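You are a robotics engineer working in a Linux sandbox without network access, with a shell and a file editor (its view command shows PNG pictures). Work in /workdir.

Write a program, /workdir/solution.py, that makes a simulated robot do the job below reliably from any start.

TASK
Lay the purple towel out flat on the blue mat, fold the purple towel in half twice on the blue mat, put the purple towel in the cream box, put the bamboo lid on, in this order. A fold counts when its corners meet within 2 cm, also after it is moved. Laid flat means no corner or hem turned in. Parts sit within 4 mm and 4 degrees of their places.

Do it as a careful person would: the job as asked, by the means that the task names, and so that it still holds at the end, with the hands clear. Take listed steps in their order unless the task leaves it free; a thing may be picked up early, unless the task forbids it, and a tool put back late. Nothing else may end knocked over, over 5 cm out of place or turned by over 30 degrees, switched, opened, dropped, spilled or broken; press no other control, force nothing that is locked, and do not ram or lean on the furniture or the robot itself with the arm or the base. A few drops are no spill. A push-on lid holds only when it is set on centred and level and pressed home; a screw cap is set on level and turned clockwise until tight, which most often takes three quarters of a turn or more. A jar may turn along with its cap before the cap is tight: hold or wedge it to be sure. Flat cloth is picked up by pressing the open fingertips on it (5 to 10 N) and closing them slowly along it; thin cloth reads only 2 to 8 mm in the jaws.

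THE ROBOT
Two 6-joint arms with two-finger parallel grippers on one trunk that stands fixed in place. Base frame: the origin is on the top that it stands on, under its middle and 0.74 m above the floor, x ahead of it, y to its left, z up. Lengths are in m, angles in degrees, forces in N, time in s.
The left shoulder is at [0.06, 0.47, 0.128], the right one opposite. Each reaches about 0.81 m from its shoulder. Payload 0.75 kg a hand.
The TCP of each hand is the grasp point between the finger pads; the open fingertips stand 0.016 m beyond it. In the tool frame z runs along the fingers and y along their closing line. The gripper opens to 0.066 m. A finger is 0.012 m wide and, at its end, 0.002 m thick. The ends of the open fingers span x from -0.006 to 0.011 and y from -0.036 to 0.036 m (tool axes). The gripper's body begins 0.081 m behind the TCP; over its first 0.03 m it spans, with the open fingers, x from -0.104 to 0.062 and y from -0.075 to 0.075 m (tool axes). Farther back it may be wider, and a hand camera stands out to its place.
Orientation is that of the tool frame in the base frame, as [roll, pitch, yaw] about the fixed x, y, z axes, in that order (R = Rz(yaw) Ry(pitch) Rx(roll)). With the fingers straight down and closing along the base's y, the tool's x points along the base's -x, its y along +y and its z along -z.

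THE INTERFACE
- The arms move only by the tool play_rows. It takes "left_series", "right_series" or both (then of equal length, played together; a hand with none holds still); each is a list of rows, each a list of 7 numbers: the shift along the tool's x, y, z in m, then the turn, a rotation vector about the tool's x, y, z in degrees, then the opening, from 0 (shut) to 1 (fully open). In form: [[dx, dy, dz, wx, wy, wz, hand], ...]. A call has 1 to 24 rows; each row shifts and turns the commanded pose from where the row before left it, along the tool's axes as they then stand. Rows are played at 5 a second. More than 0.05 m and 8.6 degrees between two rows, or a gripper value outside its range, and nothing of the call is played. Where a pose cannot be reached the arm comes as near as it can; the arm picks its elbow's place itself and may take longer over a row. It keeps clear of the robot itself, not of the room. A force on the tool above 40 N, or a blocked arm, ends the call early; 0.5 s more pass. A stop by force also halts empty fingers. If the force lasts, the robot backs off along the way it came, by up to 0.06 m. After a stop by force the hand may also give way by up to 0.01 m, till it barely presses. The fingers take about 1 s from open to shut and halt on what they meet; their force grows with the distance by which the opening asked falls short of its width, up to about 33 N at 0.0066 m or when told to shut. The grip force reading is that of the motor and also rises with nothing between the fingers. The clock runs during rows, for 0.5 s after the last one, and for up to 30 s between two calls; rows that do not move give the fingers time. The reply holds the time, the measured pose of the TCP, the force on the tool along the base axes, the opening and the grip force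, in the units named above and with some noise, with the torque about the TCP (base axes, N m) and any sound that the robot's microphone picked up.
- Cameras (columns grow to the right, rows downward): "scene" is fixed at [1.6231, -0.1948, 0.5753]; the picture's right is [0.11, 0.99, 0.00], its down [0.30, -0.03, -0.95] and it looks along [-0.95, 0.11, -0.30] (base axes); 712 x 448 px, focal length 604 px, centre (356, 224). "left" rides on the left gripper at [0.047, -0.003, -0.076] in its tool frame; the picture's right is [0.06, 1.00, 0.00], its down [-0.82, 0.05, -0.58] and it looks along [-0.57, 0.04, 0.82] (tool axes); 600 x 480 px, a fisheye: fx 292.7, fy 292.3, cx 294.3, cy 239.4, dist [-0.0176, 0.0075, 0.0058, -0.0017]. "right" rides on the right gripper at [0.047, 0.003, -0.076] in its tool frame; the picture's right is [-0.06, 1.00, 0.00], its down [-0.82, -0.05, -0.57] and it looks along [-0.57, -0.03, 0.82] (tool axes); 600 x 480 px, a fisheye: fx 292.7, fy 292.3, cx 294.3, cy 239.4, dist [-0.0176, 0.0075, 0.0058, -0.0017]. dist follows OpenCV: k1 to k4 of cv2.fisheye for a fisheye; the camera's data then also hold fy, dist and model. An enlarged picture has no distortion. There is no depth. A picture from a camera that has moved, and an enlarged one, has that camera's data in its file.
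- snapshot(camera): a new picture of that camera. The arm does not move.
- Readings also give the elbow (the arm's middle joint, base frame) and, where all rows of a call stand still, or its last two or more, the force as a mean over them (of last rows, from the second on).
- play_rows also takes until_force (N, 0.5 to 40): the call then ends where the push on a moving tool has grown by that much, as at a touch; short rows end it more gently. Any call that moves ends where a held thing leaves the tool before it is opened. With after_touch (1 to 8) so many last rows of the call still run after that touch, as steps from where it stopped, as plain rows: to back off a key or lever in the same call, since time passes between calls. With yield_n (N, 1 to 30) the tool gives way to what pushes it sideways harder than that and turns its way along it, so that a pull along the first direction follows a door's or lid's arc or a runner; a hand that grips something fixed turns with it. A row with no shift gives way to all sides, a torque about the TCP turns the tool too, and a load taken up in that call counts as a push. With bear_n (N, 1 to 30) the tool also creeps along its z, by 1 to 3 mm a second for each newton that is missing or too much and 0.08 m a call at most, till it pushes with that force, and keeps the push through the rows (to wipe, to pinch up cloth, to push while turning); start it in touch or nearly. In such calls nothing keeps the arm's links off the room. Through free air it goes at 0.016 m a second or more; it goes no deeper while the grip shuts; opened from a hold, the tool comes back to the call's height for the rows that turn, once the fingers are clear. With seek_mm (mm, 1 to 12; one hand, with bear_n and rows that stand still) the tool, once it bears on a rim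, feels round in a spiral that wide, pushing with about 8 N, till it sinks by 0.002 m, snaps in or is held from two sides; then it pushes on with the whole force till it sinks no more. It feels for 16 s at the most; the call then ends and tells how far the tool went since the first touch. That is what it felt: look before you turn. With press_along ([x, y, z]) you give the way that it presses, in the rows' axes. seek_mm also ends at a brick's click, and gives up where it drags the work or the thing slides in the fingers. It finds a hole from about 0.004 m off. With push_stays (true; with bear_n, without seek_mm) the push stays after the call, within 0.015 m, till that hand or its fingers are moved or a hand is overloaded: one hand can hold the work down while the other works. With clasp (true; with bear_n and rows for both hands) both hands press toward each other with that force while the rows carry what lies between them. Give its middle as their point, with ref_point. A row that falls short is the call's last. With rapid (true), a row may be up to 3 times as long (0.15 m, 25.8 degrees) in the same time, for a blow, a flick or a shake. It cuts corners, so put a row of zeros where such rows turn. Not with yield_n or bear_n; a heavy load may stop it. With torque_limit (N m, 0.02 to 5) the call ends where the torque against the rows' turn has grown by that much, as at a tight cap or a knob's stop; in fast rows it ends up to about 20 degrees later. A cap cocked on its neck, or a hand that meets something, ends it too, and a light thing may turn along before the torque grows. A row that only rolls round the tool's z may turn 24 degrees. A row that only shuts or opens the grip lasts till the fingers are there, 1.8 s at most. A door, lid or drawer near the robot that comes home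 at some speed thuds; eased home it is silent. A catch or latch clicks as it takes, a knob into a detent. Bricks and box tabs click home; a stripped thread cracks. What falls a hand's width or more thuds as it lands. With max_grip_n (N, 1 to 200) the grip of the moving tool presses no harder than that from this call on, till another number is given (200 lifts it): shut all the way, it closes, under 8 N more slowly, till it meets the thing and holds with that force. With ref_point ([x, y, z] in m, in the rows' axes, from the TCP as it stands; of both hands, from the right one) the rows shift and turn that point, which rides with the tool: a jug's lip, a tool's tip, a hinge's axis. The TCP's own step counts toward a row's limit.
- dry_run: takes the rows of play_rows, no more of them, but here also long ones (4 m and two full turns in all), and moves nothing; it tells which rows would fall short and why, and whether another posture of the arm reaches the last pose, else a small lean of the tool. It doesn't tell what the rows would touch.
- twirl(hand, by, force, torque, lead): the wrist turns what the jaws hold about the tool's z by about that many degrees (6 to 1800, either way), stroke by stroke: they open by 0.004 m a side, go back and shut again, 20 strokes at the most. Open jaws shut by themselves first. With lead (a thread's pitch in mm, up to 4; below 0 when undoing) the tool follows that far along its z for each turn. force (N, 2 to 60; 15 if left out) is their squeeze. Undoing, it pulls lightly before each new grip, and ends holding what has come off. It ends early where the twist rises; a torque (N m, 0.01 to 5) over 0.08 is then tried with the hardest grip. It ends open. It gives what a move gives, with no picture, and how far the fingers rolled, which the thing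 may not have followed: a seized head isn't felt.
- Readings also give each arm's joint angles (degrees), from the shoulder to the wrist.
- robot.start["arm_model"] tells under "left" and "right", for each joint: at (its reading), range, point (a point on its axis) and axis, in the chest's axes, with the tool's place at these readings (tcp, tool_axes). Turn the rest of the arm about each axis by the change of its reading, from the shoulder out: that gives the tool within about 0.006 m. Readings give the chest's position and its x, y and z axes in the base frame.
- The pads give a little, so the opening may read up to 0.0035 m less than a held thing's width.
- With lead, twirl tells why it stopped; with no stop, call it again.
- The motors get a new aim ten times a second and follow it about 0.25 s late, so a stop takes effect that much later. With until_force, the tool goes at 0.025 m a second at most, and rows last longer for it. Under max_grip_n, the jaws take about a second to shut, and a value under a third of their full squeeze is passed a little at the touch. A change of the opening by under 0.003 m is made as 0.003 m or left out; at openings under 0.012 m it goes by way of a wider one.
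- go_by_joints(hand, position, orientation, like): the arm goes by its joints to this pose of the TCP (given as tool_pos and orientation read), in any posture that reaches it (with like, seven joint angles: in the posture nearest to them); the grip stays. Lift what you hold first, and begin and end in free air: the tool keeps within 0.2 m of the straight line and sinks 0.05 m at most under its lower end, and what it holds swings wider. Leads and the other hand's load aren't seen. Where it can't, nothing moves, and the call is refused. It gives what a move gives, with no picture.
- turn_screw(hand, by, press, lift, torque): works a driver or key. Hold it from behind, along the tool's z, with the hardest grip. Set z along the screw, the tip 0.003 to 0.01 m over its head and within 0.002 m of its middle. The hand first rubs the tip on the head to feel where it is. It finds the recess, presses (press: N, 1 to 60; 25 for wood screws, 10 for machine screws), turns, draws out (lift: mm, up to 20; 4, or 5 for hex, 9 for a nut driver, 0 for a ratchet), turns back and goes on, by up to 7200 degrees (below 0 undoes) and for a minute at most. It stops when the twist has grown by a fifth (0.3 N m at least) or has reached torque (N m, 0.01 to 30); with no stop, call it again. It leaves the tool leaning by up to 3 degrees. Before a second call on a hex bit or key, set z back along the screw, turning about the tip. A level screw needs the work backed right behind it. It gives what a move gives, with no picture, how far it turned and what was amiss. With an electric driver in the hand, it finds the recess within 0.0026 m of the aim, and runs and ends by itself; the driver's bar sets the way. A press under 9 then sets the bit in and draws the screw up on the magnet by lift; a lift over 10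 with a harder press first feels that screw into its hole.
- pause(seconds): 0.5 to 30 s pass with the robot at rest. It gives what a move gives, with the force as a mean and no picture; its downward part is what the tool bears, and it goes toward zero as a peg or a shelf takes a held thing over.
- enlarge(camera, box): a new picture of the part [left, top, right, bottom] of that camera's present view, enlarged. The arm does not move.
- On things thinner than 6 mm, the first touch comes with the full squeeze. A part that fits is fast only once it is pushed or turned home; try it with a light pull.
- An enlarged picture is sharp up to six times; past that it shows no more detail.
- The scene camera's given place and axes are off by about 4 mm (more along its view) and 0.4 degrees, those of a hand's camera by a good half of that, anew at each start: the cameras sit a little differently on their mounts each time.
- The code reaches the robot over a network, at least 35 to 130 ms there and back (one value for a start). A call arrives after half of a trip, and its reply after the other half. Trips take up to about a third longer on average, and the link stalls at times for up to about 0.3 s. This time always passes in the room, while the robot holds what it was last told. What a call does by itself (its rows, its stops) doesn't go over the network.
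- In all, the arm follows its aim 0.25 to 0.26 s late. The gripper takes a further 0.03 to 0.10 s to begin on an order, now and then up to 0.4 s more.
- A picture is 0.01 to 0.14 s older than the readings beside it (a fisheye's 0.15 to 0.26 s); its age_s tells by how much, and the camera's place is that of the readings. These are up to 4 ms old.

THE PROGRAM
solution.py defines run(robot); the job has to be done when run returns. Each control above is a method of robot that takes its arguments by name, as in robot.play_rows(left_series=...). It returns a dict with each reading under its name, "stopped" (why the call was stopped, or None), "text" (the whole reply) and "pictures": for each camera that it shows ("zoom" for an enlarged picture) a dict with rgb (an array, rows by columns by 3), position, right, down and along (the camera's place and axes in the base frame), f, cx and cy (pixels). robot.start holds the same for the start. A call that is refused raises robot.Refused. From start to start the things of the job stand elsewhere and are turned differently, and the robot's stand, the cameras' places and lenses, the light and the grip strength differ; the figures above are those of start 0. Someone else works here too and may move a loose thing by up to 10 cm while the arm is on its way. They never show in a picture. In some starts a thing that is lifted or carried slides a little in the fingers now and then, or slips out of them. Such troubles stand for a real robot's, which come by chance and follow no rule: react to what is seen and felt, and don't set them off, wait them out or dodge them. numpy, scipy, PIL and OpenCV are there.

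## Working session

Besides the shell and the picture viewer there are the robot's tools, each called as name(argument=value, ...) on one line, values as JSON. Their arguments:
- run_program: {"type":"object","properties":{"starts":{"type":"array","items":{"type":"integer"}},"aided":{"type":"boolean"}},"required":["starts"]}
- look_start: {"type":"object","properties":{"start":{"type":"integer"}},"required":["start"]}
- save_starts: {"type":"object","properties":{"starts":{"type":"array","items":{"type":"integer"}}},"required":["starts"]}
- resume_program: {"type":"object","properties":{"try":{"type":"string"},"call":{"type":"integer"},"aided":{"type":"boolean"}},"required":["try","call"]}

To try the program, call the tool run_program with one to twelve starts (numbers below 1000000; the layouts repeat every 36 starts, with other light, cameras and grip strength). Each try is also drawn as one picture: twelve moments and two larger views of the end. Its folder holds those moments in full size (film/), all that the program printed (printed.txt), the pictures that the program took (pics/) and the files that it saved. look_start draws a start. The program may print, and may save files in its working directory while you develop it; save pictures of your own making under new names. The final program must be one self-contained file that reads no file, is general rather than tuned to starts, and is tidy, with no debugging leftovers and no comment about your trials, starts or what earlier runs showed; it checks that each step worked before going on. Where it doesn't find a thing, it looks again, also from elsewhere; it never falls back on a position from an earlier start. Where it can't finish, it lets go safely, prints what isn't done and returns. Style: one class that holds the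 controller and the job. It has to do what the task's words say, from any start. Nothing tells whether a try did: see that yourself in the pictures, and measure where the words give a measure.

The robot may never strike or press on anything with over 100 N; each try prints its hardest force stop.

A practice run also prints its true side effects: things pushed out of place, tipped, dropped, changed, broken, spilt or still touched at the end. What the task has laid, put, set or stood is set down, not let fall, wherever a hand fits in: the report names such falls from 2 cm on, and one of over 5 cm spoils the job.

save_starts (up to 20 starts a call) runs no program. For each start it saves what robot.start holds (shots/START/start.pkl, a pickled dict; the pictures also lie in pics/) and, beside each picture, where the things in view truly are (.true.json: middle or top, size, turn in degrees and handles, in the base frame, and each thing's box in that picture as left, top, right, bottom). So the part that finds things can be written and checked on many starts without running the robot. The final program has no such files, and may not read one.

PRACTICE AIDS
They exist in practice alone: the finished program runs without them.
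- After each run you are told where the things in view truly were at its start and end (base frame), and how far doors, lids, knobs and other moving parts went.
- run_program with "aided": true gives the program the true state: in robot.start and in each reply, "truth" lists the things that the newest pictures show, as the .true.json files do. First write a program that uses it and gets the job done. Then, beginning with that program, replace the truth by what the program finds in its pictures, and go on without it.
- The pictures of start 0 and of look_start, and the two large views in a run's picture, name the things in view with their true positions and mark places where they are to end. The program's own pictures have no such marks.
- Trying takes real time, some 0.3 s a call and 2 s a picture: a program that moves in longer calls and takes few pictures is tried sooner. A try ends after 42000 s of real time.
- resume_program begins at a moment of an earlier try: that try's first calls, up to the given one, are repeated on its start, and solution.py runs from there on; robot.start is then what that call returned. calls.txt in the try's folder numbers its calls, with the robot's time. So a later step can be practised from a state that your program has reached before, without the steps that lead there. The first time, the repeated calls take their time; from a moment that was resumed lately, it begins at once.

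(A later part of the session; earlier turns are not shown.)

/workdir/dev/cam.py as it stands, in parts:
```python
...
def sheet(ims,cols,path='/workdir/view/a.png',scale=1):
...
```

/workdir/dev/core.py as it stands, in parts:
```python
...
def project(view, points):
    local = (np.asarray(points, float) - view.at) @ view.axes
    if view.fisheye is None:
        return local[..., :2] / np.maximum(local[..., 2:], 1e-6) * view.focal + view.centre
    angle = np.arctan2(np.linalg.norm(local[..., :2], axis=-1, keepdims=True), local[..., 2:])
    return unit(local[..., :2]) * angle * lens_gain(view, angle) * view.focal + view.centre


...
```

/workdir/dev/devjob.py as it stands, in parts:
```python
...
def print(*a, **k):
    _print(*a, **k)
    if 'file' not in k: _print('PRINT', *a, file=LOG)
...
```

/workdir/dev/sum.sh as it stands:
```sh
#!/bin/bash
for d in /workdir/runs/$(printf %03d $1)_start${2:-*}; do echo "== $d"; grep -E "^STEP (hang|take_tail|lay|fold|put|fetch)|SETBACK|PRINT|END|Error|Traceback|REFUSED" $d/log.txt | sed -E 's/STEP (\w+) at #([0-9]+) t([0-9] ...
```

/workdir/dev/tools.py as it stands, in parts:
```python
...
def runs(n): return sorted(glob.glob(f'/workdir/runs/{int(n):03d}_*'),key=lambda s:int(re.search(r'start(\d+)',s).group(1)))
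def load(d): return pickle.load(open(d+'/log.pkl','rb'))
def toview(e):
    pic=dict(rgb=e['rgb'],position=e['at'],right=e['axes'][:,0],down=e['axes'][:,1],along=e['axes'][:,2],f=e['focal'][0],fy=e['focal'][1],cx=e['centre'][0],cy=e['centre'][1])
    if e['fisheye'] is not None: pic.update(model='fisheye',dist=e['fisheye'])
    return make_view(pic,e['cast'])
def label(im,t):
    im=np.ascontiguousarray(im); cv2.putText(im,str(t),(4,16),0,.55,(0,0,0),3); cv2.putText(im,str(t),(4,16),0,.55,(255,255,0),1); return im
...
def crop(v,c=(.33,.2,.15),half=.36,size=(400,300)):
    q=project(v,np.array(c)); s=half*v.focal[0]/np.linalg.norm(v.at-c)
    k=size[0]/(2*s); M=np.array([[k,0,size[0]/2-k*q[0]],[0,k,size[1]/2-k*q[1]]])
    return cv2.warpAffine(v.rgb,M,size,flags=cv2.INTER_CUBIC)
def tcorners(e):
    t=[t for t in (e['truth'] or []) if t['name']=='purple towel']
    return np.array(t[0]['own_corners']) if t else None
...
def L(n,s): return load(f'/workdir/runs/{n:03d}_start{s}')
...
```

```bash
cd /workdir && ls runs | sed 's/_start.*//' | uniq -c | tr '\n' ' '; echo; for d in runs/*; do if grep -q "STEP fold_along" $d/log.txt 2>/dev/null; then echo $d; fi; done | tr '\n' ' '; echo; dev/sum.sh 46; python dev/t_fold.py 46 fold_along; python dev/t_fold.py 46 fold_across
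```

```text
      1 003       3 004       8 005       6 006       4 007       6 008       1 009       1 010       8 011       4 012       8 013       6 014       4 015       1 016       1 017       1 018       1 019       1 020       1 021       1 022       1 023       1 024       1 025       1 026       1 027       1 028       1 029       1 030       1 031       1 032       1 033       1 034       1 035       1 036       1 037       1 038       1 039       1 040       1 041       1 042       1 043       1 044       1 045       4 046 
runs/012_start18 runs/012_start20 runs/012_start21 runs/014_start27 runs/014_start28 runs/015_start33 runs/046_start34 runs/046_start35 runs/046_start7 runs/046_start8 
== /workdir/runs/046_start34
hang_by_tip#15 take_tail#26 lay_by_diagonal#36 lay_out#47 lay_out#68 hang_by_tip#86 take_tail#97 lay_by_diagonal#107 lay_out#118 lay_out#136 fold_across#154 fold_along#178 put_in_box#200 SETBACK in put_in_box: the fingers did not catch all layers PRINT Trying again: the fingers did not catch all layers. hang_by_tip#228 SETBACK in hang_by_tip: the towel is not where it was SETBACK in spread: the towel is not where it was PRINT Trying again: the towel is not where it was. hang_by_tip#238 SETBACK in hang_by_tip: the towel did not hang by a corner SETBACK in spread: the towel did not hang by a corner PRINT Trying again: the towel did not hang by a corner. hang_by_tip#257 SETBACK in hang_by_tip: the towel did not hang by a corner SETBACK in spread: the towel did not hang by a corner PRINT Trying again: the towel did not hang by a corner. hang_by_tip#276 Traceback (most recent call last): END 421.8 
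== /workdir/runs/046_start35
hang_by_tip#15 take_tail#26 lay_by_diagonal#37 lay_out#51 fold_across#70 SETBACK in fold_across: the load slipped out of the fingers PRINT Trying again: the load slipped out of the fingers. lay_out#90 hang_by_tip#108 take_tail#119 lay_by_diagonal#131 lay_out#142 lay_out#163 lay_out#184 fold_across#202 fold_along#226 put_in_box#249 SETBACK in release_stack: a hand does not get to its place SETBACK in put_in_box: a hand does not get to its place PRINT Trying again: a hand does not get to its place. REFUSED play_rows row 8 steps farther than a row can; nothing moved PRINT While clearing the hands: row 8 steps farther than a row can; nothing moved. REFUSED play_rows row 8 steps farther than a row can; nothing moved PRINT Stopped: row 8 steps farther than a row can; nothing moved. REFUSED play_rows row 8 steps farther than a row can; nothing moved PRINT While clearing the hands: row 8 steps farther than a row can; nothing moved. PRINT Not done: put it in the box, put the lid on. END 417.4 
== /workdir/runs/046_start7
hang_by_tip#15 take_tail#26 lay_by_diagonal#37 lay_out#48 lay_out#66 fold_across#84 fold_along#107 put_in_box#129 put_lid_on#155 SETBACK in grip_knob: the lid is not where it was SETBACK in put_lid_on: the lid is not where it was PRINT Trying again: the lid is not where it was. put_lid_on#169 PRINT The job is done. END 280.2 
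== /workdir/runs/046_start8
hang_by_tip#21 take_tail#32 lay_by_diagonal#45 lay_out#56 lay_out#76 fold_across#95 fold_along#119 put_in_box#141 put_lid_on#167 PRINT The job is done. END 267.0 
-- 46 7 fold_along 107
108 l[291, 241, 63] o45.8 r[272, -347, 239] o45.8 [[258 -144 23] [229 247 16] [232 256 7] [246 -141 3]]
111 l[293, 247, 24] o45.8 [[258 -144 23] [229 247 16] [232 256 7] [246 -141 3]]
112 l[294, 245, 11] o45.8 [[258 -144 23] [229 247 16] [232 256 7] [246 -141 3]]
113 l[296, 240, 3] o7.2 [[253 -129 18] [239 258 32] [245 270 19] [243 -125 3]]
114 l[287, 251, 37] o5.9 [[250 -112 17] [225 257 70] [231 275 48] [241 -110 3]]
115 l[294, 284, 46] o5.9 [[241 -75 17] [233 290 77] [240 309 57] [231 -73 3]]
116 l[302, 104, 120] o5.9 [[241 -75 17] [241 94 154] [254 135 137] [231 -72 3]]
119 l[296, -13, 51] o5.9 [[241 -75 17] [235 -23 86] [245 14 68] [231 -72 3]]
120 l[295, -32, 28] o5.9 [[240 -75 16] [235 -48 61] [242 -8 47] [231 -72 3]]
121 l[295, -33, 28] o26.9 [[240 -74 16] [236 -62 48] [235 -53 48] [231 -72 3]]
122 l[295, -51, 77] o26.9 [[238 -75 9] [232 -76 14] [233 -66 21] [231 -72 3]]
-- 46 8 fold_along 119
120 l[279, 305, 64] o46.5 r[274, -363, 235] o45.7 [[216 -80 19] [216 313 9] [218 326 4] [210 -71 10]]
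123 l[283, 312, 21] o46.5 [[216 -80 19] [216 313 9] [218 326 4] [210 -71 10]]
124 l[282, 314, 9] o46.5 [[216 -80 19] [216 313 9] [218 326 4] [210 -71 10]]
125 l[287, 311, 5] o6.5 [[213 -62 19] [231 322 33] [237 327 33] [207 -56 10]]
126 l[277, 316, 41] o4.7 [[212 -49 19] [222 315 72] [228 321 70] [207 -45 10]]
127 l[281, 328, 41] o4.7 [[209 -36 19] [225 327 70] [231 333 69] [204 -32 10]]
128 l[284, 127, 122] o4.7 [[209 -36 19] [226 128 148] [233 133 147] [203 -32 10]]
131 l[267, 25, 51] o4.7 [[209 -36 19] [211 24 77] [217 29 77] [203 -32 10]]
132 l[269, 3, 28] o4.7 [[208 -39 19] [213 -5 53] [220 1 55] [203 -35 10]]
133 l[269, 0, 28] o26.7 [[208 -40 18] [209 -21 32] [211 -12 34] [204 -36 11]]
134 l[270, -16, 75] o26.7 [[206 -40 14] [204 -23 19] [207 -14 23] [203 -36 9]]
-- 46 34 fold_along 178
179 l[291, 251, 66] o46.8 r[264, -367, 237] o45.9 [[234 -130 9] [231 267 17] [233 269 8] [222 -128 4]]
182 l[298, 256, 24] o46.8 [[234 -130 9] [231 267 17] [233 269 8] [222 -128 4]]
183 l[297, 256, 8] o46.8 [[234 -130 9] [231 267 17] [233 269 8] [222 -128 4]]
184 l[296, 249, 3] o6.8 [[232 -116 9] [238 272 34] [244 279 18] [219 -114 4]]
185 l[290, 262, 39] o6.2 [[231 -101 9] [228 276 70] [235 290 48] [218 -99 4]]
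186 l[296, 257, 46] o6.2 [[230 -99 9] [234 271 76] [243 287 56] [217 -97 4]]
187 l[293, 58, 121] o6.2 [[230 -99 9] [231 49 153] [250 95 139] [217 -97 4]]
190 l[282, -38, 45] o6.2 [[230 -99 9] [219 -44 77] [237 -3 65] [217 -97 4]]
191 l[283, -57, 29] o6.2 [[230 -99 9] [220 -68 61] [238 -25 52] [217 -97 4]]
192 l[283, -58, 30] o26.4 [[230 -99 9] [219 -82 48] [221 -72 50] [217 -97 4]]
193 l[283, -72, 70] o26.4 [[230 -99 9] [216 -96 9] [217 -86 16] [217 -97 4]]
-- 46 35 fold_along 226
227 l[292, 346, 66] o46.0 r[279, -366, 242] o46.0 [[238 -42 14] [232 353 17] [228 364 3] [230 -34 6]]
230 l[293, 354, 23] o46.0 [[238 -42 14] [232 353 17] [228 364 3] [230 -34 6]]
231 l[292, 354, 10] o46.0 [[238 -42 14] [232 353 17] [228 364 3] [230 -34 6]]
232 l[295, 348, 4] o7.4 [[234 -27 14] [247 359 34] [248 372 7] [227 -19 6]]
233 l[283, 358, 41] o5.1 [[233 -13 15] [236 349 75] [232 376 46] [226 -8 7]]
234 l[294, 372, 45] o5.1 [[227 3 14] [245 362 76] [243 391 50] [220 8 7]]
235 l[299, 164, 120] o5.1 [[227 3 14] [250 155 148] [252 184 132] [220 8 7]]
238 l[285, 72, 45] o5.1 [[227 3 14] [236 62 74] [241 91 63] [220 8 7]]
239 l[282, 46, 31] o5.1 [[226 2 13] [233 35 59] [238 65 50] [220 7 7]]
240 l[284, 42, 27] o5.1 [[226 2 13] [236 31 56] [240 61 47] [220 7 7]]
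241 l[283, 42, 27] o26.1 [[226 2 13] [231 21 45] [233 41 47] [220 7 7]]
242 l[286, 29, 70] o26.1 [[226 2 9] [223 11 15] [226 25 28] [220 7 6]]
-- 46 7 fold_across 84
85 l[487, 246, 62] o46.0 r[505, -109, 68] o46.6 [[525 -127 3] [507 264 4] [213 251 11] [232 -139 20]]
89 l[495, 243, 19] o46.0 r[514, -105, 18] o46.6 [[525 -127 3] [507 264 4] [213 251 11] [232 -139 20]]
90 l[496, 243, 8] o46.0 r[513, -103, 9] o46.6 [[525 -127 3] [507 264 4] [213 251 11] [232 -139 20]]
91 l[497, 243, 2] o4.0 r[511, -99, 2] o4.0 [[519 -119 3] [498 261 3] [233 256 10] [248 -141 9]]
92 l[492, 247, 25] o3.9 r[508, -105, 20] o4.0 [[515 -125 21] [493 266 26] [233 256 11] [248 -141 9]]
93 l[364, 235, 75] o3.9 r[377, -120, 73] o3.9 [[384 -141 75] [365 253 76] [233 256 10] [247 -140 8]]
97 l[308, 238, 50] o3.8 r[324, -117, 52] o3.8 [[329 -138 56] [309 256 52] [233 256 10] [247 -140 8]]
98 l[263, 233, 27] o3.8 r[281, -121, 24] o3.8 [[286 -141 29] [263 250 29] [233 256 11] [246 -141 7]]
99 l[261, 235, 19] o3.8 r[281, -121, 24] o3.8 [[286 -141 29] [262 252 22] [233 256 11] [246 -141 3]]
100 l[261, 235, 19] o26.8 r[283, -118, 28] o26.1 [[294 -135 39] [243 239 42] [233 255 11] [246 -141 3]]
101 l[242, 240, 52] o26.8 r[260, -129, 57] o26.8 [[258 -144 23] [229 247 16] [232 256 7] [246 -141 3]]
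-- 46 8 fold_across 95
96 l[476, 302, 61] o46.5 r[470, -57, 60] o45.7 [[487 -76 3] [493 322 6] [198 321 6] [197 -69 13]]
100 l[478, 304, 17] o46.5 r[475, -59, 19] o45.7 [[487 -76 3] [493 322 6] [198 321 6] [197 -69 13]]
101 l[478, 304, 17] o46.5 r[474, -52, 17] o45.7 [[487 -76 3] [493 322 6] [198 321 6] [197 -69 13]]
102 l[480, 305, 8] o46.5 r[475, -50, 10] o45.7 [[487 -76 3] [493 322 6] [198 321 6] [197 -69 13]]
103 l[481, 304, 3] o4.0 r[475, -45, 4] o4.0 [[481 -66 5] [481 310 30] [218 326 7] [211 -71 11]]
104 l[472, 307, 28] o3.5 r[471, -53, 23] o4.0 [[476 -74 25] [473 312 55] [218 326 7] [211 -71 12]]
105 l[347, 301, 73] o3.5 r[342, -57, 75] o4.0 [[348 -77 79] [344 308 100] [218 326 7] [211 -70 12]]
109 l[295, 302, 53] o3.5 r[286, -57, 50] o3.7 [[290 -78 54] [284 309 78] [218 326 7] [211 -70 12]]
110 l[250, 301, 22] o3.5 r[244, -56, 29] o3.7 [[247 -77 34] [237 309 46] [218 326 7] [210 -70 12]]
111 l[247, 304, 18] o3.5 r[242, -57, 21] o3.7 [[245 -78 26] [233 311 42] [218 326 7] [210 -70 12]]
112 l[247, 303, 18] o26.5 r[242, -58, 21] o26.7 [[232 -75 41] [225 305 36] [218 326 7] [210 -70 12]]
113 l[228, 306, 55] o26.5 r[223, -65, 46] o26.7 [[216 -80 19] [216 313 9] [218 326 4] [210 -71 10]]
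-- 46 34 fold_across 154
155 l[490, 240, 71] o45.9 r[490, -107, 75] o46.5 [[507 -130 8] [509 262 4] [215 265 12] [211 -133 4]]
159 l[493, 244, 18] o45.9 r[497, -112, 16] o46.5 [[507 -130 8] [509 262 4] [215 265 12] [211 -133 4]]
160 l[492, 244, 16] o45.9 r[495, -107, 17] o46.5 [[507 -130 8] [509 262 4] [215 265 12] [211 -133 4]]
161 l[492, 244, 4] o45.9 r[496, -105, 12] o46.5 [[507 -130 8] [509 262 4] [215 265 12] [211 -133 4]]
162 l[494, 240, 2] o4.0 r[495, -103, 3] o2.5 [[496 -123 18] [496 257 3] [233 269 11] [223 -128 4]]
163 l[488, 244, 25] o4.0 r[491, -104, 22] o2.5 [[492 -125 37] [489 261 26] [233 269 12] [223 -128 4]]
164 l[361, 240, 75] o3.7 r[359, -111, 72] o2.5 [[358 -131 87] [362 256 76] [233 269 12] [223 -128 4]]
168 l[309, 244, 52] o3.7 r[304, -111, 54] o2.2 [[298 -132 66] [309 260 53] [233 269 12] [223 -128 4]]
169 l[262, 243, 26] o3.7 r[256, -113, 29] o2.2 [[249 -134 41] [263 261 27] [233 269 12] [222 -128 4]]
170 l[261, 246, 21] o3.7 r[255, -114, 21] o2.2 [[248 -134 32] [261 263 22] [233 269 12] [222 -128 4]]
171 l[261, 252, 18] o26.7 r[257, -120, 18] o26.4 [[239 -127 28] [242 262 37] [234 269 12] [222 -128 4]]
172 l[239, 260, 49] o26.7 r[240, -127, 47] o26.4 [[234 -130 9] [231 267 17] [233 269 8] [222 -128 4]]
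-- 46 35 fold_across 70
71 l[498, 348, 63] o46.0 r[500, -11, 69] o46.0 [[513 -31 3] [517 367 4] [221 362 4] [224 -27 7]]
75 l[500, 349, 19] o46.0 r[492, 1, 21] o46.0 [[513 -31 3] [517 367 4] [221 362 4] [224 -27 7]]
76 l[498, 352, 14] o46.0 r[499, -4, 16] o46.4 [[513 -31 3] [517 367 4] [221 362 4] [224 -27 7]]
77 l[504, 350, 18] o46.0 r[499, -4, 16] o46.4 [[513 -31 3] [517 367 4] [221 362 4] [224 -27 7]]
78 l[506, 350, 10] o46.0 r[503, 0, 16] o46.4 [[513 -31 3] [517 367 4] [221 362 4] [224 -27 7]]
79 l[507, 350, 3] o4.3 r[502, -2, 15] o0.0 [[514 -30 3] [508 366 6] [241 372 4] [223 -25 8]]
80 l[498, 352, 29] o3.9 r[503, -16, 19] o0.0 [[518 -27 3] [500 368 31] [241 372 4] [223 -25 8]]
-- 46 35 fold_across 202
203 l[487, 339, 69] o46.0 r[494, -14, 78] o46.0 [[509 -32 3] [507 360 4] [212 361 3] [215 -37 7]]
207 l[492, 344, 18] o46.0 r[497, -15, 11] o46.0 [[509 -32 3] [507 360 4] [212 361 3] [215 -37 7]]
208 l[491, 345, 15] o46.0 r[495, -8, 13] o46.0 [[509 -32 3] [507 360 4] [212 361 3] [215 -37 7]]
209 l[490, 346, 14] o46.0 r[497, -7, 14] o46.0 [[509 -32 3] [507 360 4] [212 361 3] [215 -37 7]]
210 l[494, 345, 13] o46.0 r[496, -7, 7] o46.0 [[509 -33 3] [507 360 4] [212 361 3] [215 -37 7]]
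211 l[495, 344, 3] o4.3 r[498, 4, 6] o4.3 [[503 -19 4] [495 359 2] [228 365 3] [234 -34 7]]
212 l[487, 345, 28] o4.3 r[491, -7, 17] o4.3 [[496 -30 14] [487 359 28] [228 364 3] [233 -33 7]]
213 l[359, 338, 72] o4.3 r[362, -12, 70] o4.3 [[365 -35 74] [359 352 71] [228 364 3] [232 -33 6]]
217 l[309, 340, 54] o4.3 r[309, -16, 55] o4.3 [[312 -40 58] [309 355 55] [228 364 3] [232 -33 6]]
218 l[264, 339, 22] o4.3 r[267, -19, 26] o4.3 [[269 -43 29] [265 354 22] [228 364 3] [230 -34 7]]
219 l[264, 338, 22] o26.1 r[267, -21, 25] o26.1 [[257 -36 43] [249 344 43] [228 364 3] [230 -33 7]]
220 l[241, 348, 57] o26.1 r[250, -26, 57] o26.1 [[237 -42 14] [232 353 17] [228 364 3] [230 -34 6]]
```

```bash
cd /workdir && python dev/t_rel.py 46; cat dev/x_box.py; cat dev/variants.json; cat dev/k.txt
```

```text
-- 46 7 133
140 o66.0 tilt 19 tip[297 -59 12] bottom-tip(in,side,z)[-11 67 -9] rel[[-3 -7 6] [-4 -1 11] [6 -2 18]] spread 10
141 o11.7 tilt 29 tip[303 -28 12] bottom-tip(in,side,z)[-29 44 -9] rel[[0 -3 13] [-4 3 20] [12 14 42]] spread 21
143 o11.1 tilt 37 tip[297 46 240] bottom-tip(in,side,z)[-20 47 -24] rel[[2 5 14] [-3 11 20] [14 21 44]] spread 25
150 o10.8 tilt 20 tip[358 -273 26] bottom-tip(in,side,z)[-39 17 -18] rel[[4 17 17] [2 21 21] [16 32 48]] spread 36
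151 o65.9 tilt 10 tip[380 -273 18] bottom-tip(in,side,z)[-34 54 -10] rel[[15 -1 5] [11 5 10] [20 -1 18]] spread 20
152 o65.8 tilt 2 tip[383 -275 85] bottom-tip(in,side,z)[-30 53 -77] rel[[13 0 5] [10 6 10] [18 1 17]] spread 18
-- 46 8 145
152 o66.0 tilt 19 tip[274 -11 12] bottom-tip(in,side,z)[-27 70 -3] rel[[-4 -3 5] [13 -1 10] [22 -3 14]] spread 26
153 o11.2 tilt 29 tip[283 19 12] bottom-tip(in,side,z)[-48 47 -9] rel[[-2 0 22] [13 15 31] [24 14 37]] spread 29
155 o10.5 tilt 48 tip[278 97 237] bottom-tip(in,side,z)[-35 43 -34] rel[[-2 16 19] [23 31 54] [30 26 55]] spread 40
162 o10.3 tilt 21 tip[372 -229 26] bottom-tip(in,side,z)[-43 28 7] rel[[4 18 8] [20 36 22] [33 24 34]] spread 41
163 o66.0 tilt 10 tip[397 -227 20] bottom-tip(in,side,z)[-36 54 12] rel[[10 11 6] [21 14 11] [30 4 18]] spread 30
164 o66.0 tilt 2 tip[397 -233 83] bottom-tip(in,side,z)[-43 54 -62] rel[[10 11 7] [22 16 13] [32 7 18]] spread 32
-- 46 34 204
212 o66.0 tilt 19 tip[293 -60 12] bottom-tip(in,side,z)[-36 76 -8] rel[[-2 -13 5] [1 1 5] [11 0 12]] spread 18
213 o9.6 tilt 29 tip[295 -25 10] bottom-tip(in,side,z)[-49 48 -5] rel[[10 -11 12] [0 23 18] [6 24 23]] spread 35
216 o66.0 tilt 9 tip[293 -54 33] bottom-tip(in,side,z)[-24 75 -29] rel[[-4 -14 4] [1 6 2] [8 8 9]] spread 25
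217 o66.0 tilt 1 tip[293 -48 84] bottom-tip(in,side,z)[-31 75 -80] rel[[-4 -14 4] [1 6 2] [8 8 9]] spread 25
-- 46 35 253
260 o65.9 tilt 19 tip[286 29 13] bottom-tip(in,side,z)[-22 66 -7] rel[[-5 -6 3] [4 -3 9] [18 -6 22]] spread 23
261 o12.5 tilt 29 tip[296 62 12] bottom-tip(in,side,z)[-47 48 -8] rel[[-2 -6 11] [5 6 21] [32 10 42]] spread 38
263 o11.3 tilt 56 tip[292 141 241] bottom-tip(in,side,z)[-24 48 -41] rel[[2 9 12] [13 29 43] [29 21 64]] spread 35
270 o10.9 tilt 21 tip[440 -177 23] bottom-tip(in,side,z)[-49 33 -1] rel[[5 5 5] [13 17 14] [42 23 45]] spread 47
271 o65.9 tilt 10 tip[459 -171 18] bottom-tip(in,side,z)[-45 63 -8] rel[[16 -1 4] [24 3 8] [46 -14 44]] spread 48
272 o65.5 tilt -6 tip[463 -167 25] bottom-tip(in,side,z)[42 -90 -16] rel[[-75 103 37] [-72 92 64] [-14 158 23]] spread 159
273 o65.9 tilt -2 tip[464 -170 28] bottom-tip(in,side,z)[64 -67 -20] rel[[-91 77 38] [-89 65 75] [-48 124 31]] spread 133
274 o65.9 tilt -2 tip[464 -171 28] bottom-tip(in,side,z)[63 -67 -20] rel[[-90 76 38] [-87 66 75] [-46 123 31]] spread 132
275 o65.9 tilt -2 tip[465 -172 27] bottom-tip(in,side,z)[61 -68 -19] rel[[-88 77 38] [-85 67 76] [-44 124 31]] spread 132
276 o65.9 tilt -2 tip[464 -173 27] bottom-tip(in,side,z)[62 -68 -19] rel[[-88 77 38] [-85 67 76] [-45 124 32]] spread 132

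import json
def _release_stack(j, inward):
    say(f'STEP release_stack at #{j.robot.n} t{j.robot.t}')
    pin, tilt = j.inner_tip(STACK_HELD), j.pose("right")[4:] @ inward
    j.holding.clear()
    ws = np.linspace(STACK_HELD, FULL_OPENING, 13)[1:]
    ts = np.interp(ws, np.array(P['rw']) / 1000, [tilt, *P['rt']])
    j.play({"right": [pinning(pin, inward, w, t) for w, t in zip(ws, ts)]}, **({'bear_n': P['rf']} if P['rf'] else {}))
    pin = j.inner_tip(FULL_OPENING)
    j.move({"right": [pinning(pin + [0, 0, z], inward, FULL_OPENING, t)[:6] for z, t in ((0.004, 2), (0.06, 2))]})
    j.look('right', False)
    raise KeyboardInterrupt
Dev.release_stack = _release_stack
def experiment(j):
    global P, LAYING, SCOOP_TILTS
    k = int(open('/workdir/dev/k.txt').read()); open('/workdir/dev/k.txt', 'w').write(str(k + 1))
    P = json.load(open('/workdir/dev/variants.json')); say('VARIANT', P['list'][k]); P = P['base'] | P['list'][k]
    LAYING = P['laying']; SCOOP_TILTS = [min(np.degrees(np.arcsin(min(P['step'] / w, 1))), P['t2']) for w in np.linspace(66, 12, 13)]
    f = sorted(__import__('glob').glob(f'/workdir/runs/015_start{START}/states/*_put_in_box.pkl'))[0]
    st, a = pickle.load(open(f, 'rb')); vars(j).update(st); j.mat_doubt = np.zeros((6, 6))
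    j.box = np.array([0.295, -0.2237, 0.0529, -14.0983, 0.6162, 0.0689])
    Dev.find_box = lambda s: None; Dev.box_moved = lambda s, b: False
    try: j.put_in_box(a[0])
    except Setback as e: say('SETBACK', e)
    except KeyboardInterrupt: pass
{"base": {"step": 19.3, "t2": 28, "rw": [12, 40, 66], "rt": [22, 11], "rf": 4,
 "laying": [[0.08, 0.25], [0.08, 0.18], [0.062, 0.148], [0.012, 0.095], [-0.03, 0.06], [-0.05, 0.05], [-0.026, 0.022]]},
 "list": [{}, {"step": 23}, {"step": 23, "rf": 0}]}
3
```

```bash
cd /workdir && cat > dev/t_cl.py <<'E'
exec(open('/workdir/dev/tools.py').read())
ims=[]
for n in (40,41,42,43,44,45):
    for d in runs(n):
        V,C=load(d)
        if not V: continue
        e=V[-1]; v=toview(e); P=tcorners(e); im=v.rgb.copy()
        if P is not None:
            for k,q in enumerate(project(v,P[np.argsort(P[:,2])])): cv2.circle(im,(int(q[0]),int(q[1])),2,(255,255-80*k,0),-1)
            t=f"{n} spread {1000*np.linalg.norm(P[:,None,:2]-P[:,:2],axis=-1).max():.0f}"
        ims.append(label(im,t))
sheet(ims,3)
E
python dev/t_cl.py; python dev/t_rel.py 42 43 44 45
```

```text
-- 42 33 4
11 o66.1 tilt 16 tip[281 -23 11] bottom-tip(in,side,z)[-20 78 -8] rel[[-8 -4 6] [-10 -7 11] [-2 -4 21]] spread 12
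12 o12.4 tilt 29 tip[281 7 16] bottom-tip(in,side,z)[-40 60 -13] rel[[-3 -3 11] [-2 -1 23] [20 9 57]] spread 26
14 o12.1 tilt 43 tip[279 83 235] bottom-tip(in,side,z)[-27 62 -28] rel[[-3 0 11] [-4 3 22] [18 16 60]] spread 26
21 o12.2 tilt 21 tip[318 -237 25] bottom-tip(in,side,z)[-22 62 -7] rel[[-4 -5 5] [-7 -11 17] [21 -3 59]] spread 29
22 o66.1 tilt 2 tip[349 -243 24] bottom-tip(in,side,z)[2 62 -3] rel[[-6 0 15] [-10 -1 20] [1 -12 44]] spread 15
23 o66.1 tilt 2 tip[345 -246 75] bottom-tip(in,side,z)[2 66 -62] rel[[-7 3 6] [-12 3 10] [-7 4 29]] spread 13
-- 43 33 1
9 o65.9 tilt 17 tip[281 -21 14] bottom-tip(in,side,z)[-24 77 -11] rel[[-8 -4 5] [-11 -9 10] [-3 -4 21]] spread 14
10 o15.7 tilt 28 tip[286 3 11] bottom-tip(in,side,z)[-32 55 -3] rel[[-14 -6 -5] [-14 -9 0] [-3 2 46]] spread 17
12 o14.8 tilt 43 tip[275 85 237] bottom-tip(in,side,z)[-17 52 -30] rel[[-7 6 0] [-11 3 6] [-9 23 40]] spread 25
15 o14.2 tilt 21 tip[325 -236 23] bottom-tip(in,side,z)[-21 41 -15] rel[[-10 7 1] [-11 3 8] [-4 5 49]] spread 12
16 o65.3 tilt 12 tip[343 -239 15] bottom-tip(in,side,z)[-21 53 1] rel[[-8 15 3] [-12 10 8] [-2 6 28]] spread 16
17 o66.1 tilt 2 tip[342 -244 73] bottom-tip(in,side,z)[-33 60 -56] rel[[-4 13 5] [-10 9 10] [0 5 20]] spread 14
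-- 44 33 1
9 o65.5 tilt 21 tip[281 -19 18] bottom-tip(in,side,z)[-25 77 -15] rel[[-8 -4 6] [-10 -9 11] [-2 -4 21]] spread 13
10 o16.4 tilt 27 tip[285 4 13] bottom-tip(in,side,z)[-37 59 -10] rel[[-7 -7 2] [-8 -10 7] [-1 2 44]] spread 14
12 o13.1 tilt 43 tip[276 84 237] bottom-tip(in,side,z)[-16 51 -51] rel[[-10 4 17] [-12 6 25] [-4 28 65]] spread 28
15 o12.1 tilt 20 tip[327 -237 23] bottom-tip(in,side,z)[-36 42 -15] rel[[7 7 5] [5 6 11] [10 22 25]] spread 24
16 o65.3 tilt 12 tip[348 -239 22] bottom-tip(in,side,z)[-40 55 -14] rel[[8 2 6] [2 2 11] [11 15 17]] spread 18
17 o66.1 tilt 3 tip[345 -244 79] bottom-tip(in,side,z)[-40 56 -71] rel[[7 2 6] [1 4 11] [10 10 16]] spread 14
-- 45 33 1
9 o65.3 tilt 21 tip[281 -20 17] bottom-tip(in,side,z)[-24 77 -14] rel[[-8 -5 6] [-11 -10 11] [-3 -5 21]] spread 16
10 o15.1 tilt 27 tip[286 4 13] bottom-tip(in,side,z)[-34 59 -10] rel[[-9 -7 1] [-10 -9 6] [-7 -5 40]] spread 13
12 o13.7 tilt 43 tip[275 85 237] bottom-tip(in,side,z)[-12 51 -47] rel[[-15 4 12] [-17 4 19] [-13 25 62]] spread 28
15 o12.6 tilt 21 tip[325 -237 25] bottom-tip(in,side,z)[-28 46 -17] rel[[0 6 4] [-4 0 8] [-3 12 35]] spread 12
16 o65.5 tilt 12 tip[343 -242 15] bottom-tip(in,side,z)[21 73 -7] rel[[-8 1 3] [-20 -3 4] [-16 3 18]] spread 20
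17 o65.7 tilt 2 tip[341 -249 70] bottom-tip(in,side,z)[6 70 -62] rel[[-9 0 2] [-21 -3 4] [-20 0 13]] spread 21
```

View /workdir/view/a.png

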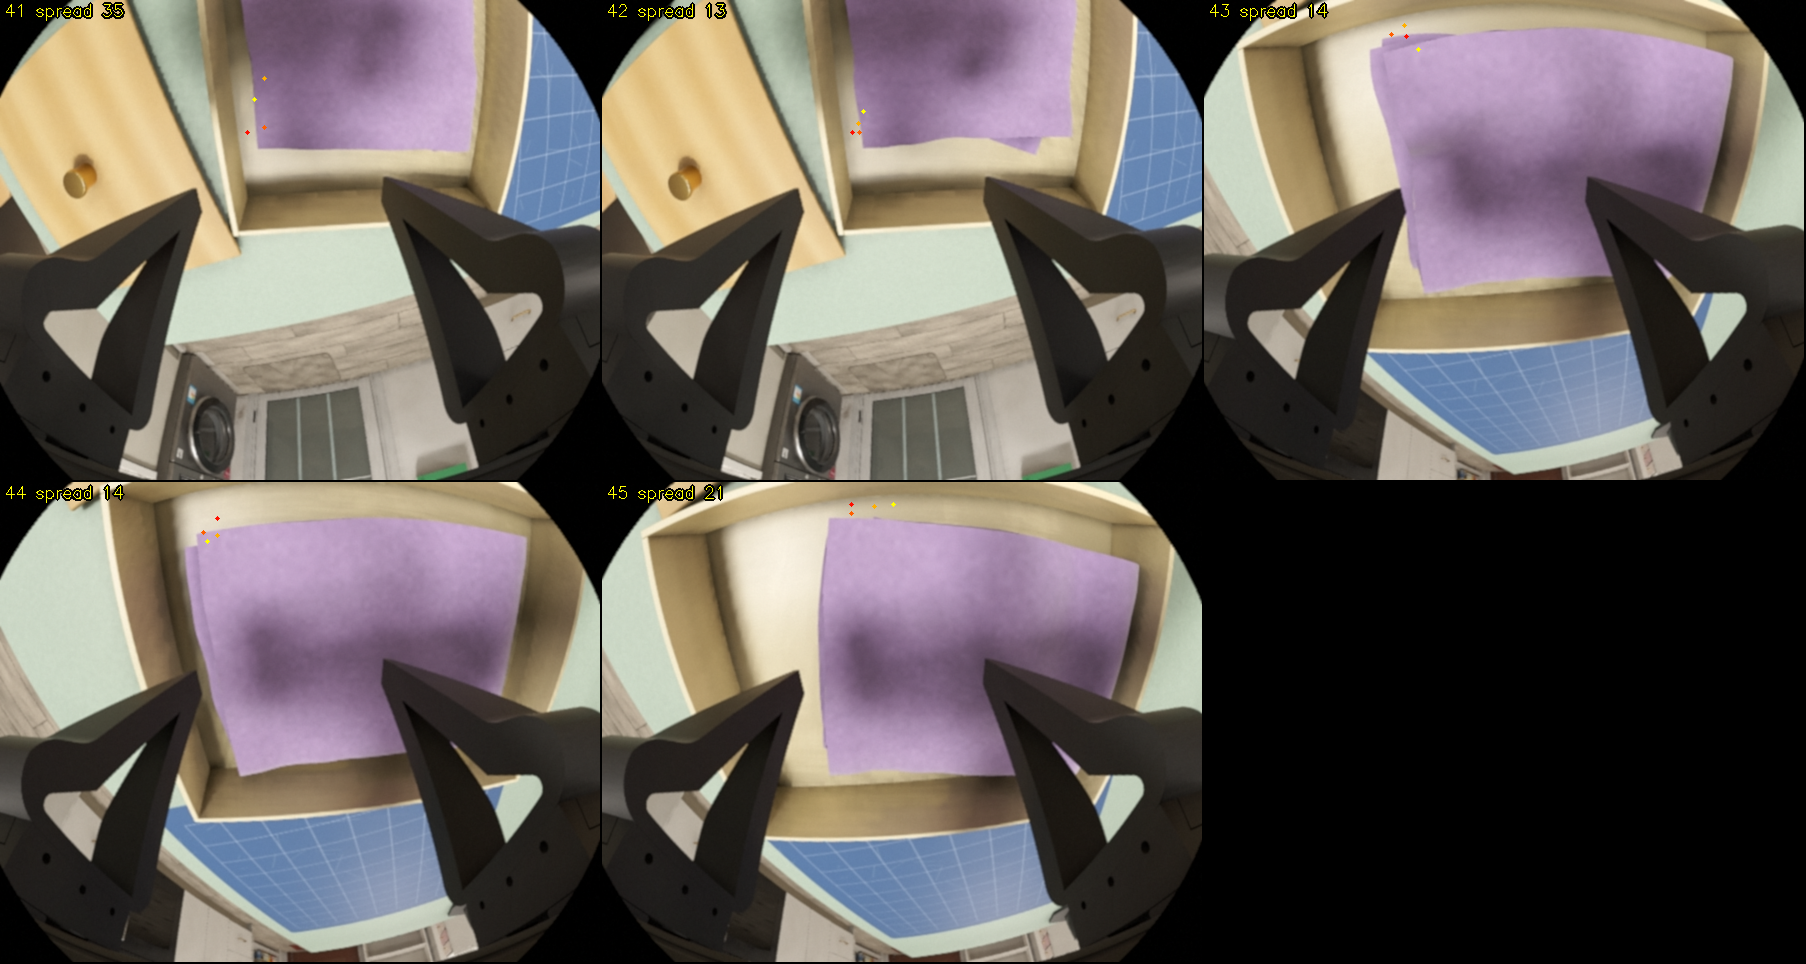

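```bash
cd /workdir && cat > dev/t_a.py <<'E'
exec(open('/workdir/dev/tools.py').read())
V,C=L(46,34)
ims=[]
for i,e in enumerate(V):
    if e['call']>215:
        v=toview(e); P=tcorners(e)
        im=crop(v,size=(400,320)) if e['name']=='scene' else cv2.resize(v.rgb,(400,320))
        ims.append(label(im,f"{i} #{e['call']} {e['name']} {e['step']}"))
print(len(ims)); sheet(ims[:20],5)
E
python dev/t_a.py; grep -A200 "STEP hang_by_tip at #228" runs/046_start34/log.txt | cut -c1-200 | head -90
```

```text
16
STEP hang_by_tip at #228 t339.4 v60
    #229 t343.0 w7 n11 |l [0.338, 0.0775, 0.0809] [179.7, -5.0, -135.4] F[0.0, -2.0, 2.7] o0.066 g0.0 
    #231 look left v60 True [14.5  7.7 -2.2] [ 2.6 -4.3 -0.2] th [-1.7, -0.2, -0.1, 5.2, -0.4, -3.0] [12.0, 7.0, -3.0] pose [ 0.353  0.086  0.062 44.416  0.426 -0.636] cpu 0.2
SETBACK in hang_by_tip: the towel is not where it was
SETBACK in spread: the towel is not where it was
PRINT Trying again: the towel is not where it was.
STEP recover at #231 t344.1 v61
    #232 t347.8 w8 n13 |l [0.2857, 0.3963, 0.262] [-175.7, -2.1, 178.7] F[5.4, -1.8, 2.9] o0.066 g0.1 
STEP survey at #232 t347.8 v61
    #234 scene v61
    #235 t351.6 w5 n10 |l [0.2248, 0.144, 0.3391] [-178.1, -4.4, 176.2] F[-5.4, 8.0, -9.0] o0.066 g0.1 |r [0.2272, -0.1293, 0.3384] [178.7, -1.5, -179.9] F[-4.5, -8.3, -8.3] o0.066 g0.1 
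    #237 look left v62 True [16.6  9.1 -2.6] [ 1.9 -4.4  3.3] th [-1.8, -0.3, -0.1, 5.2, -0.4, -3.0] [12.0, 7.0, -3.0] pose [ 0.241  0.153  0.321 -0.404 -0.029  0.036] cpu 0.2
    #238 look right v63 True [16.1 14.6 -0.6] [-1.  -1.8  0.1] th [0.6, 0.3, 0.1, -2.3, -0.3, -0.4] [12.0, 14.0, 2.0] pose [ 0.243 -0.115  0.322  0.162  0.335  0.301] cpu 0.2
  PROGRESS (-1,) -> -1 quad [[0.229, -0.063], [0.235, 0.126], [0.379, 0.114], [0.369, -0.074]] sides [0.19, 0.144, 0.189, 0.141] area 0.0292 unseen 0 creases 90 flaws [0.6, 1.1, 0.6, 0.3]
  TRUTH corners [[0.233, -0.084, 0.008], [0.213, -0.079, 0.006], [0.211, -0.072, 0.013], [0.219, -0.08, 0.004]] open 0.25
STEP spread at #238 t352.7 v64
STEP hang_by_tip at #238 t352.7 v64
    #239 t356.4 w5 n10 |l [0.2317, 0.1035, 0.0816] [-175.6, -0.9, 132.0] F[0.2, -0.6, 3.8] o0.066 g0.0 |r [0.2613, -0.3649, 0.2541] [178.0, -0.4, -161.0] F[4.7, 3.7, 2.6] o0.066 g0.0 
    #241 look left v64 True [15.8  8.  -2.4] [ 1.7 -4.5 -0.9] th [-1.8, -0.3, -0.1, 5.2, -0.4, -3.0] [12.0, 7.0, -3.0] pose [  0.247   0.111   0.062 -48.889   0.56   -0.589] cpu 0.2
    #242 t358.9 w3 n2 |l [0.2318, 0.1037, 0.0372] [-175.8, -1.3, 131.7] F[0.7, -1.5, 4.3] o0.066 g0.0 
    #243 t359.6 w4 n1 |l [0.2329, 0.1026, 0.0239] [-176.0, -1.7, 131.8] F[0.8, -1.4, 2.9] o0.066 g0.1 
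    #244 t363.2 w30 n5 |l [0.2361, 0.104, 0.0184] [-176.0, -1.4, 132.4] F[-0.5, 3.5, 9.7] o0.0053 g32.9 
    #245 t364.2 w10 n2 |l [0.2288, 0.1096, 0.0474] [-176.0, -4.0, 131.6] F[0.5, 1.0, -4.6] o0.0053 g32.7 
    #246 t369.1 w37 n21 |l [0.2498, 0.0387, 0.5092] [151.9, 45.8, 74.3] F[-4.0, 9.7, -14.4] o0.0037 g33.0 
    #248 scene v65
    #249 t374.3 w27 n17 |l [0.2717, 0.4063, 0.0579] [-178.9, 4.5, 91.8] F[1.2, -0.8, 3.1] o0.0034 g33.1 
    #250 t375.9 w10 n1 |l [0.2707, 0.4075, 0.0555] [-178.7, 4.4, 91.6] F[1.6, 0.7, 0.0] o0.0459 g0.0 
    #251 t376.9 w6 n2 |l [0.2671, 0.4061, 0.0988] [-177.4, 4.9, 91.1] F[-0.6, -0.6, -5.3] o0.0459 g0.0 
SETBACK in hang_by_tip: the towel did not hang by a corner
SETBACK in spread: the towel did not hang by a corner
PRINT Trying again: the towel did not hang by a corner.
STEP recover at #251 t376.9 v66
    #252 t380.4 w9 n14 |l [0.2858, 0.401, 0.2714] [-175.0, -0.9, 177.3] F[-5.5, 0.5, -5.8] o0.0657 g0.0 
STEP survey at #252 t380.4 v66
    #254 scene v66
    #255 t383.5 w3 n6 |l [0.2142, 0.2931, 0.3416] [-177.1, -3.9, 177.4] F[-3.1, 3.9, -6.9] o0.0657 g0.1 
    #257 look left v67 True [18.9 13.4 -3.2] [ 3.1 -3.8  3.2] th [-1.8, -0.2, -0.1, 5.2, -0.4, -3.0] [12.0, 7.0, -3.0] pose [ 0.233  0.307  0.323  0.675 -0.143  0.125] cpu 0.2
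  PROGRESS (-1,) -> -1 quad [[0.17, 0.312], [0.284, 0.45], [0.358, 0.357], [0.275, 0.204]] sides [0.178, 0.119, 0.173, 0.15] area 0.0271 unseen 0 creases 96 flaws [1.4, 2.2, 0.6, 0.6]
  TRUTH corners [[0.247, 0.281, 0.003], [0.213, 0.319, 0.003], [0.154, 0.3, 0.003], [0.287, 0.302, 0.002]] open 0.22
STEP spread at #257 t384.6 v68
STEP hang_by_tip at #257 t384.6 v68
    #258 t388.4 w5 n13 |l [0.2696, 0.4144, 0.0783] [-178.4, 4.3, 104.8] F[0.9, -0.9, 2.6] o0.0657 g0.1 
    #260 look left v68 True [14.4 15.7 -3. ] [ 4.3 -1.4 -1.4] th [-1.7, -0.2, -0.1, 5.2, -0.4, -3.0] [12.0, 7.0, -3.0] pose [  0.284   0.43    0.058 -76.599   0.864  -0.307] cpu 0.2
    #261 t390.9 w3 n2 |l [0.2672, 0.4034, 0.0365] [-177.4, 3.2, 105.8] F[1.5, 1.0, 2.9] o0.0657 g0.1 
    #262 t391.7 w3 n1 |l [0.2647, 0.4022, 0.0252] [-177.5, 3.0, 105.7] F[1.6, 0.9, 3.2] o0.0657 g0.1 
    #263 t398.1 w49 n5 |l [0.2632, 0.4008, 0.0172] [-177.6, 2.8, 106.1] F[-1.7, 1.7, 6.0] o0.0071 g15.6 
    #264 t399.1 w9 n2 |l [0.2584, 0.4004, 0.0573] [-176.3, 2.8, 105.2] F[-0.8, -0.9, -4.3] o0.0071 g14.7 
    #265 t403.5 w42 n19 |l [0.2536, 0.0412, 0.5088] [151.8, 45.2, 74.4] F[-3.4, 10.0, -14.3] o0.0068 g14.6 
    #267 scene v69
    #268 t408.7 w28 n17 |l [0.2706, 0.4069, 0.059] [-178.9, 4.4, 91.8] F[0.4, -1.4, 2.5] o0.0068 g14.1 
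    #269 t409.9 w8 n1 |l [0.2702, 0.407, 0.0575] [-178.8, 4.4, 91.8] F[0.8, -1.0, 3.2] o0.0459 g0.0 
    #270 t410.9 w5 n2 |l [0.2656, 0.4064, 0.1004] [-177.6, 4.7, 91.3] F[-0.4, 1.0, -3.7] o0.0459 g0.3 
SETBACK in hang_by_tip: the towel did not hang by a corner
SETBACK in spread: the towel did not hang by a corner
PRINT Trying again: the towel did not hang by a corner.
STEP recover at #270 t410.9 v70
    #271 t414.4 w6 n14 |l [0.2881, 0.4014, 0.2724] [-174.9, -0.9, 177.3] F[-5.4, 0.7, -5.5] o0.0657 g0.0 
STEP survey at #271 t414.4 v70
    #273 scene v70
    #274 t417.5 w3 n6 |l [0.2175, 0.317, 0.3385] [-176.6, -3.5, 177.3] F[-3.9, 3.9, -6.9] o0.0657 g0.0 
    #276 look left v71 True [18.6 14.3 -3.1] [ 3.4 -3.5  3.2] th [-1.7, -0.2, -0.1, 5.2, -0.4, -3.0] [11.0, 7.0, -3.0] pose [ 0.236  0.331  0.32   0.562 -0.052 -0.051] cpu 0.2
  PROGRESS (-1,) -> -1 quad [[0.189, 0.37], [0.283, 0.471], [0.388, 0.37], [0.289, 0.222]] sides [0.138, 0.146, 0.177, 0.179] area 0.0294 unseen 0 creases 111 flaws [2.1, 1.9, 0.6, 0.6, 1.5]
  TRUTH corners [[0.248, 0.307, 0.003], [0.247, 0.325, 0.003], [0.21, 0.347, 0.003], [0.3, 0.303, 0.003]] open 0.25
STEP spread at #276 t418.6 v72
STEP hang_by_tip at #276 t418.6 v72
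    #277 t421.8 w5 n10 |l [0.3564, 0.3528, 0.0835] [-175.8, -1.6, -173.2] F[1.1, -0.4, 2.1] o0.0657 g0.0 
Traceback (most recent call last):
  File "solution.py", line 1357, in run
    try: experiment(j)
         ~~~~~~~~~~^^^
  File "solution.py", line 1361, in experiment
    def experiment(j): j.run()
                       ~~~~~^^
  File "solution.py", line 620, in run
    self.pack_towel(steps)
    ~~~~~~~~~~~~~~~^^^^^^^
  File "solution.py", line 896, in pack_towel
    (self.spread, self.fold_across, self.fold_along, self.put_in_box)[folds + 1](towel)
    ~~~~~~~~~~~~~~~~~~~~~~~~~~~~~~~~~~~~~~~~~~~~~~~~~~~~~~~~~~~~~~~~~~~~~~~~~~~~^^^^^^^
  File "solution.py", line 1334, in f
    try: return getattr(TowelJob, name)(s, *a, **k)
                ~~~~~~~~~~~~~~~~~~~~~~~^^^^^^^^^^^^
  File "solution.py", line 969, in spread
    yaw = self.hang_by_tip(towel)
  File "solution.py", line 1334, in f
    try: return getattr(TowelJob, name)(s, *a, **k)
                ~~~~~~~~~~~~~~~~~~~~~~~^^^^^^^^^^^^
  File "solution.py", line 1012, in hang_by_tip
    self.pinch(towel, {"left": (tip.at + 0.022 * tip.inward, yaw)}, 1.0)
    ~~~~~~~~~~^^^^^^^^^^^^^^^^^^^^^^^^^^^^^^^^^^^^^^^^^^^^^^^^^^^^^^^^^^
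```

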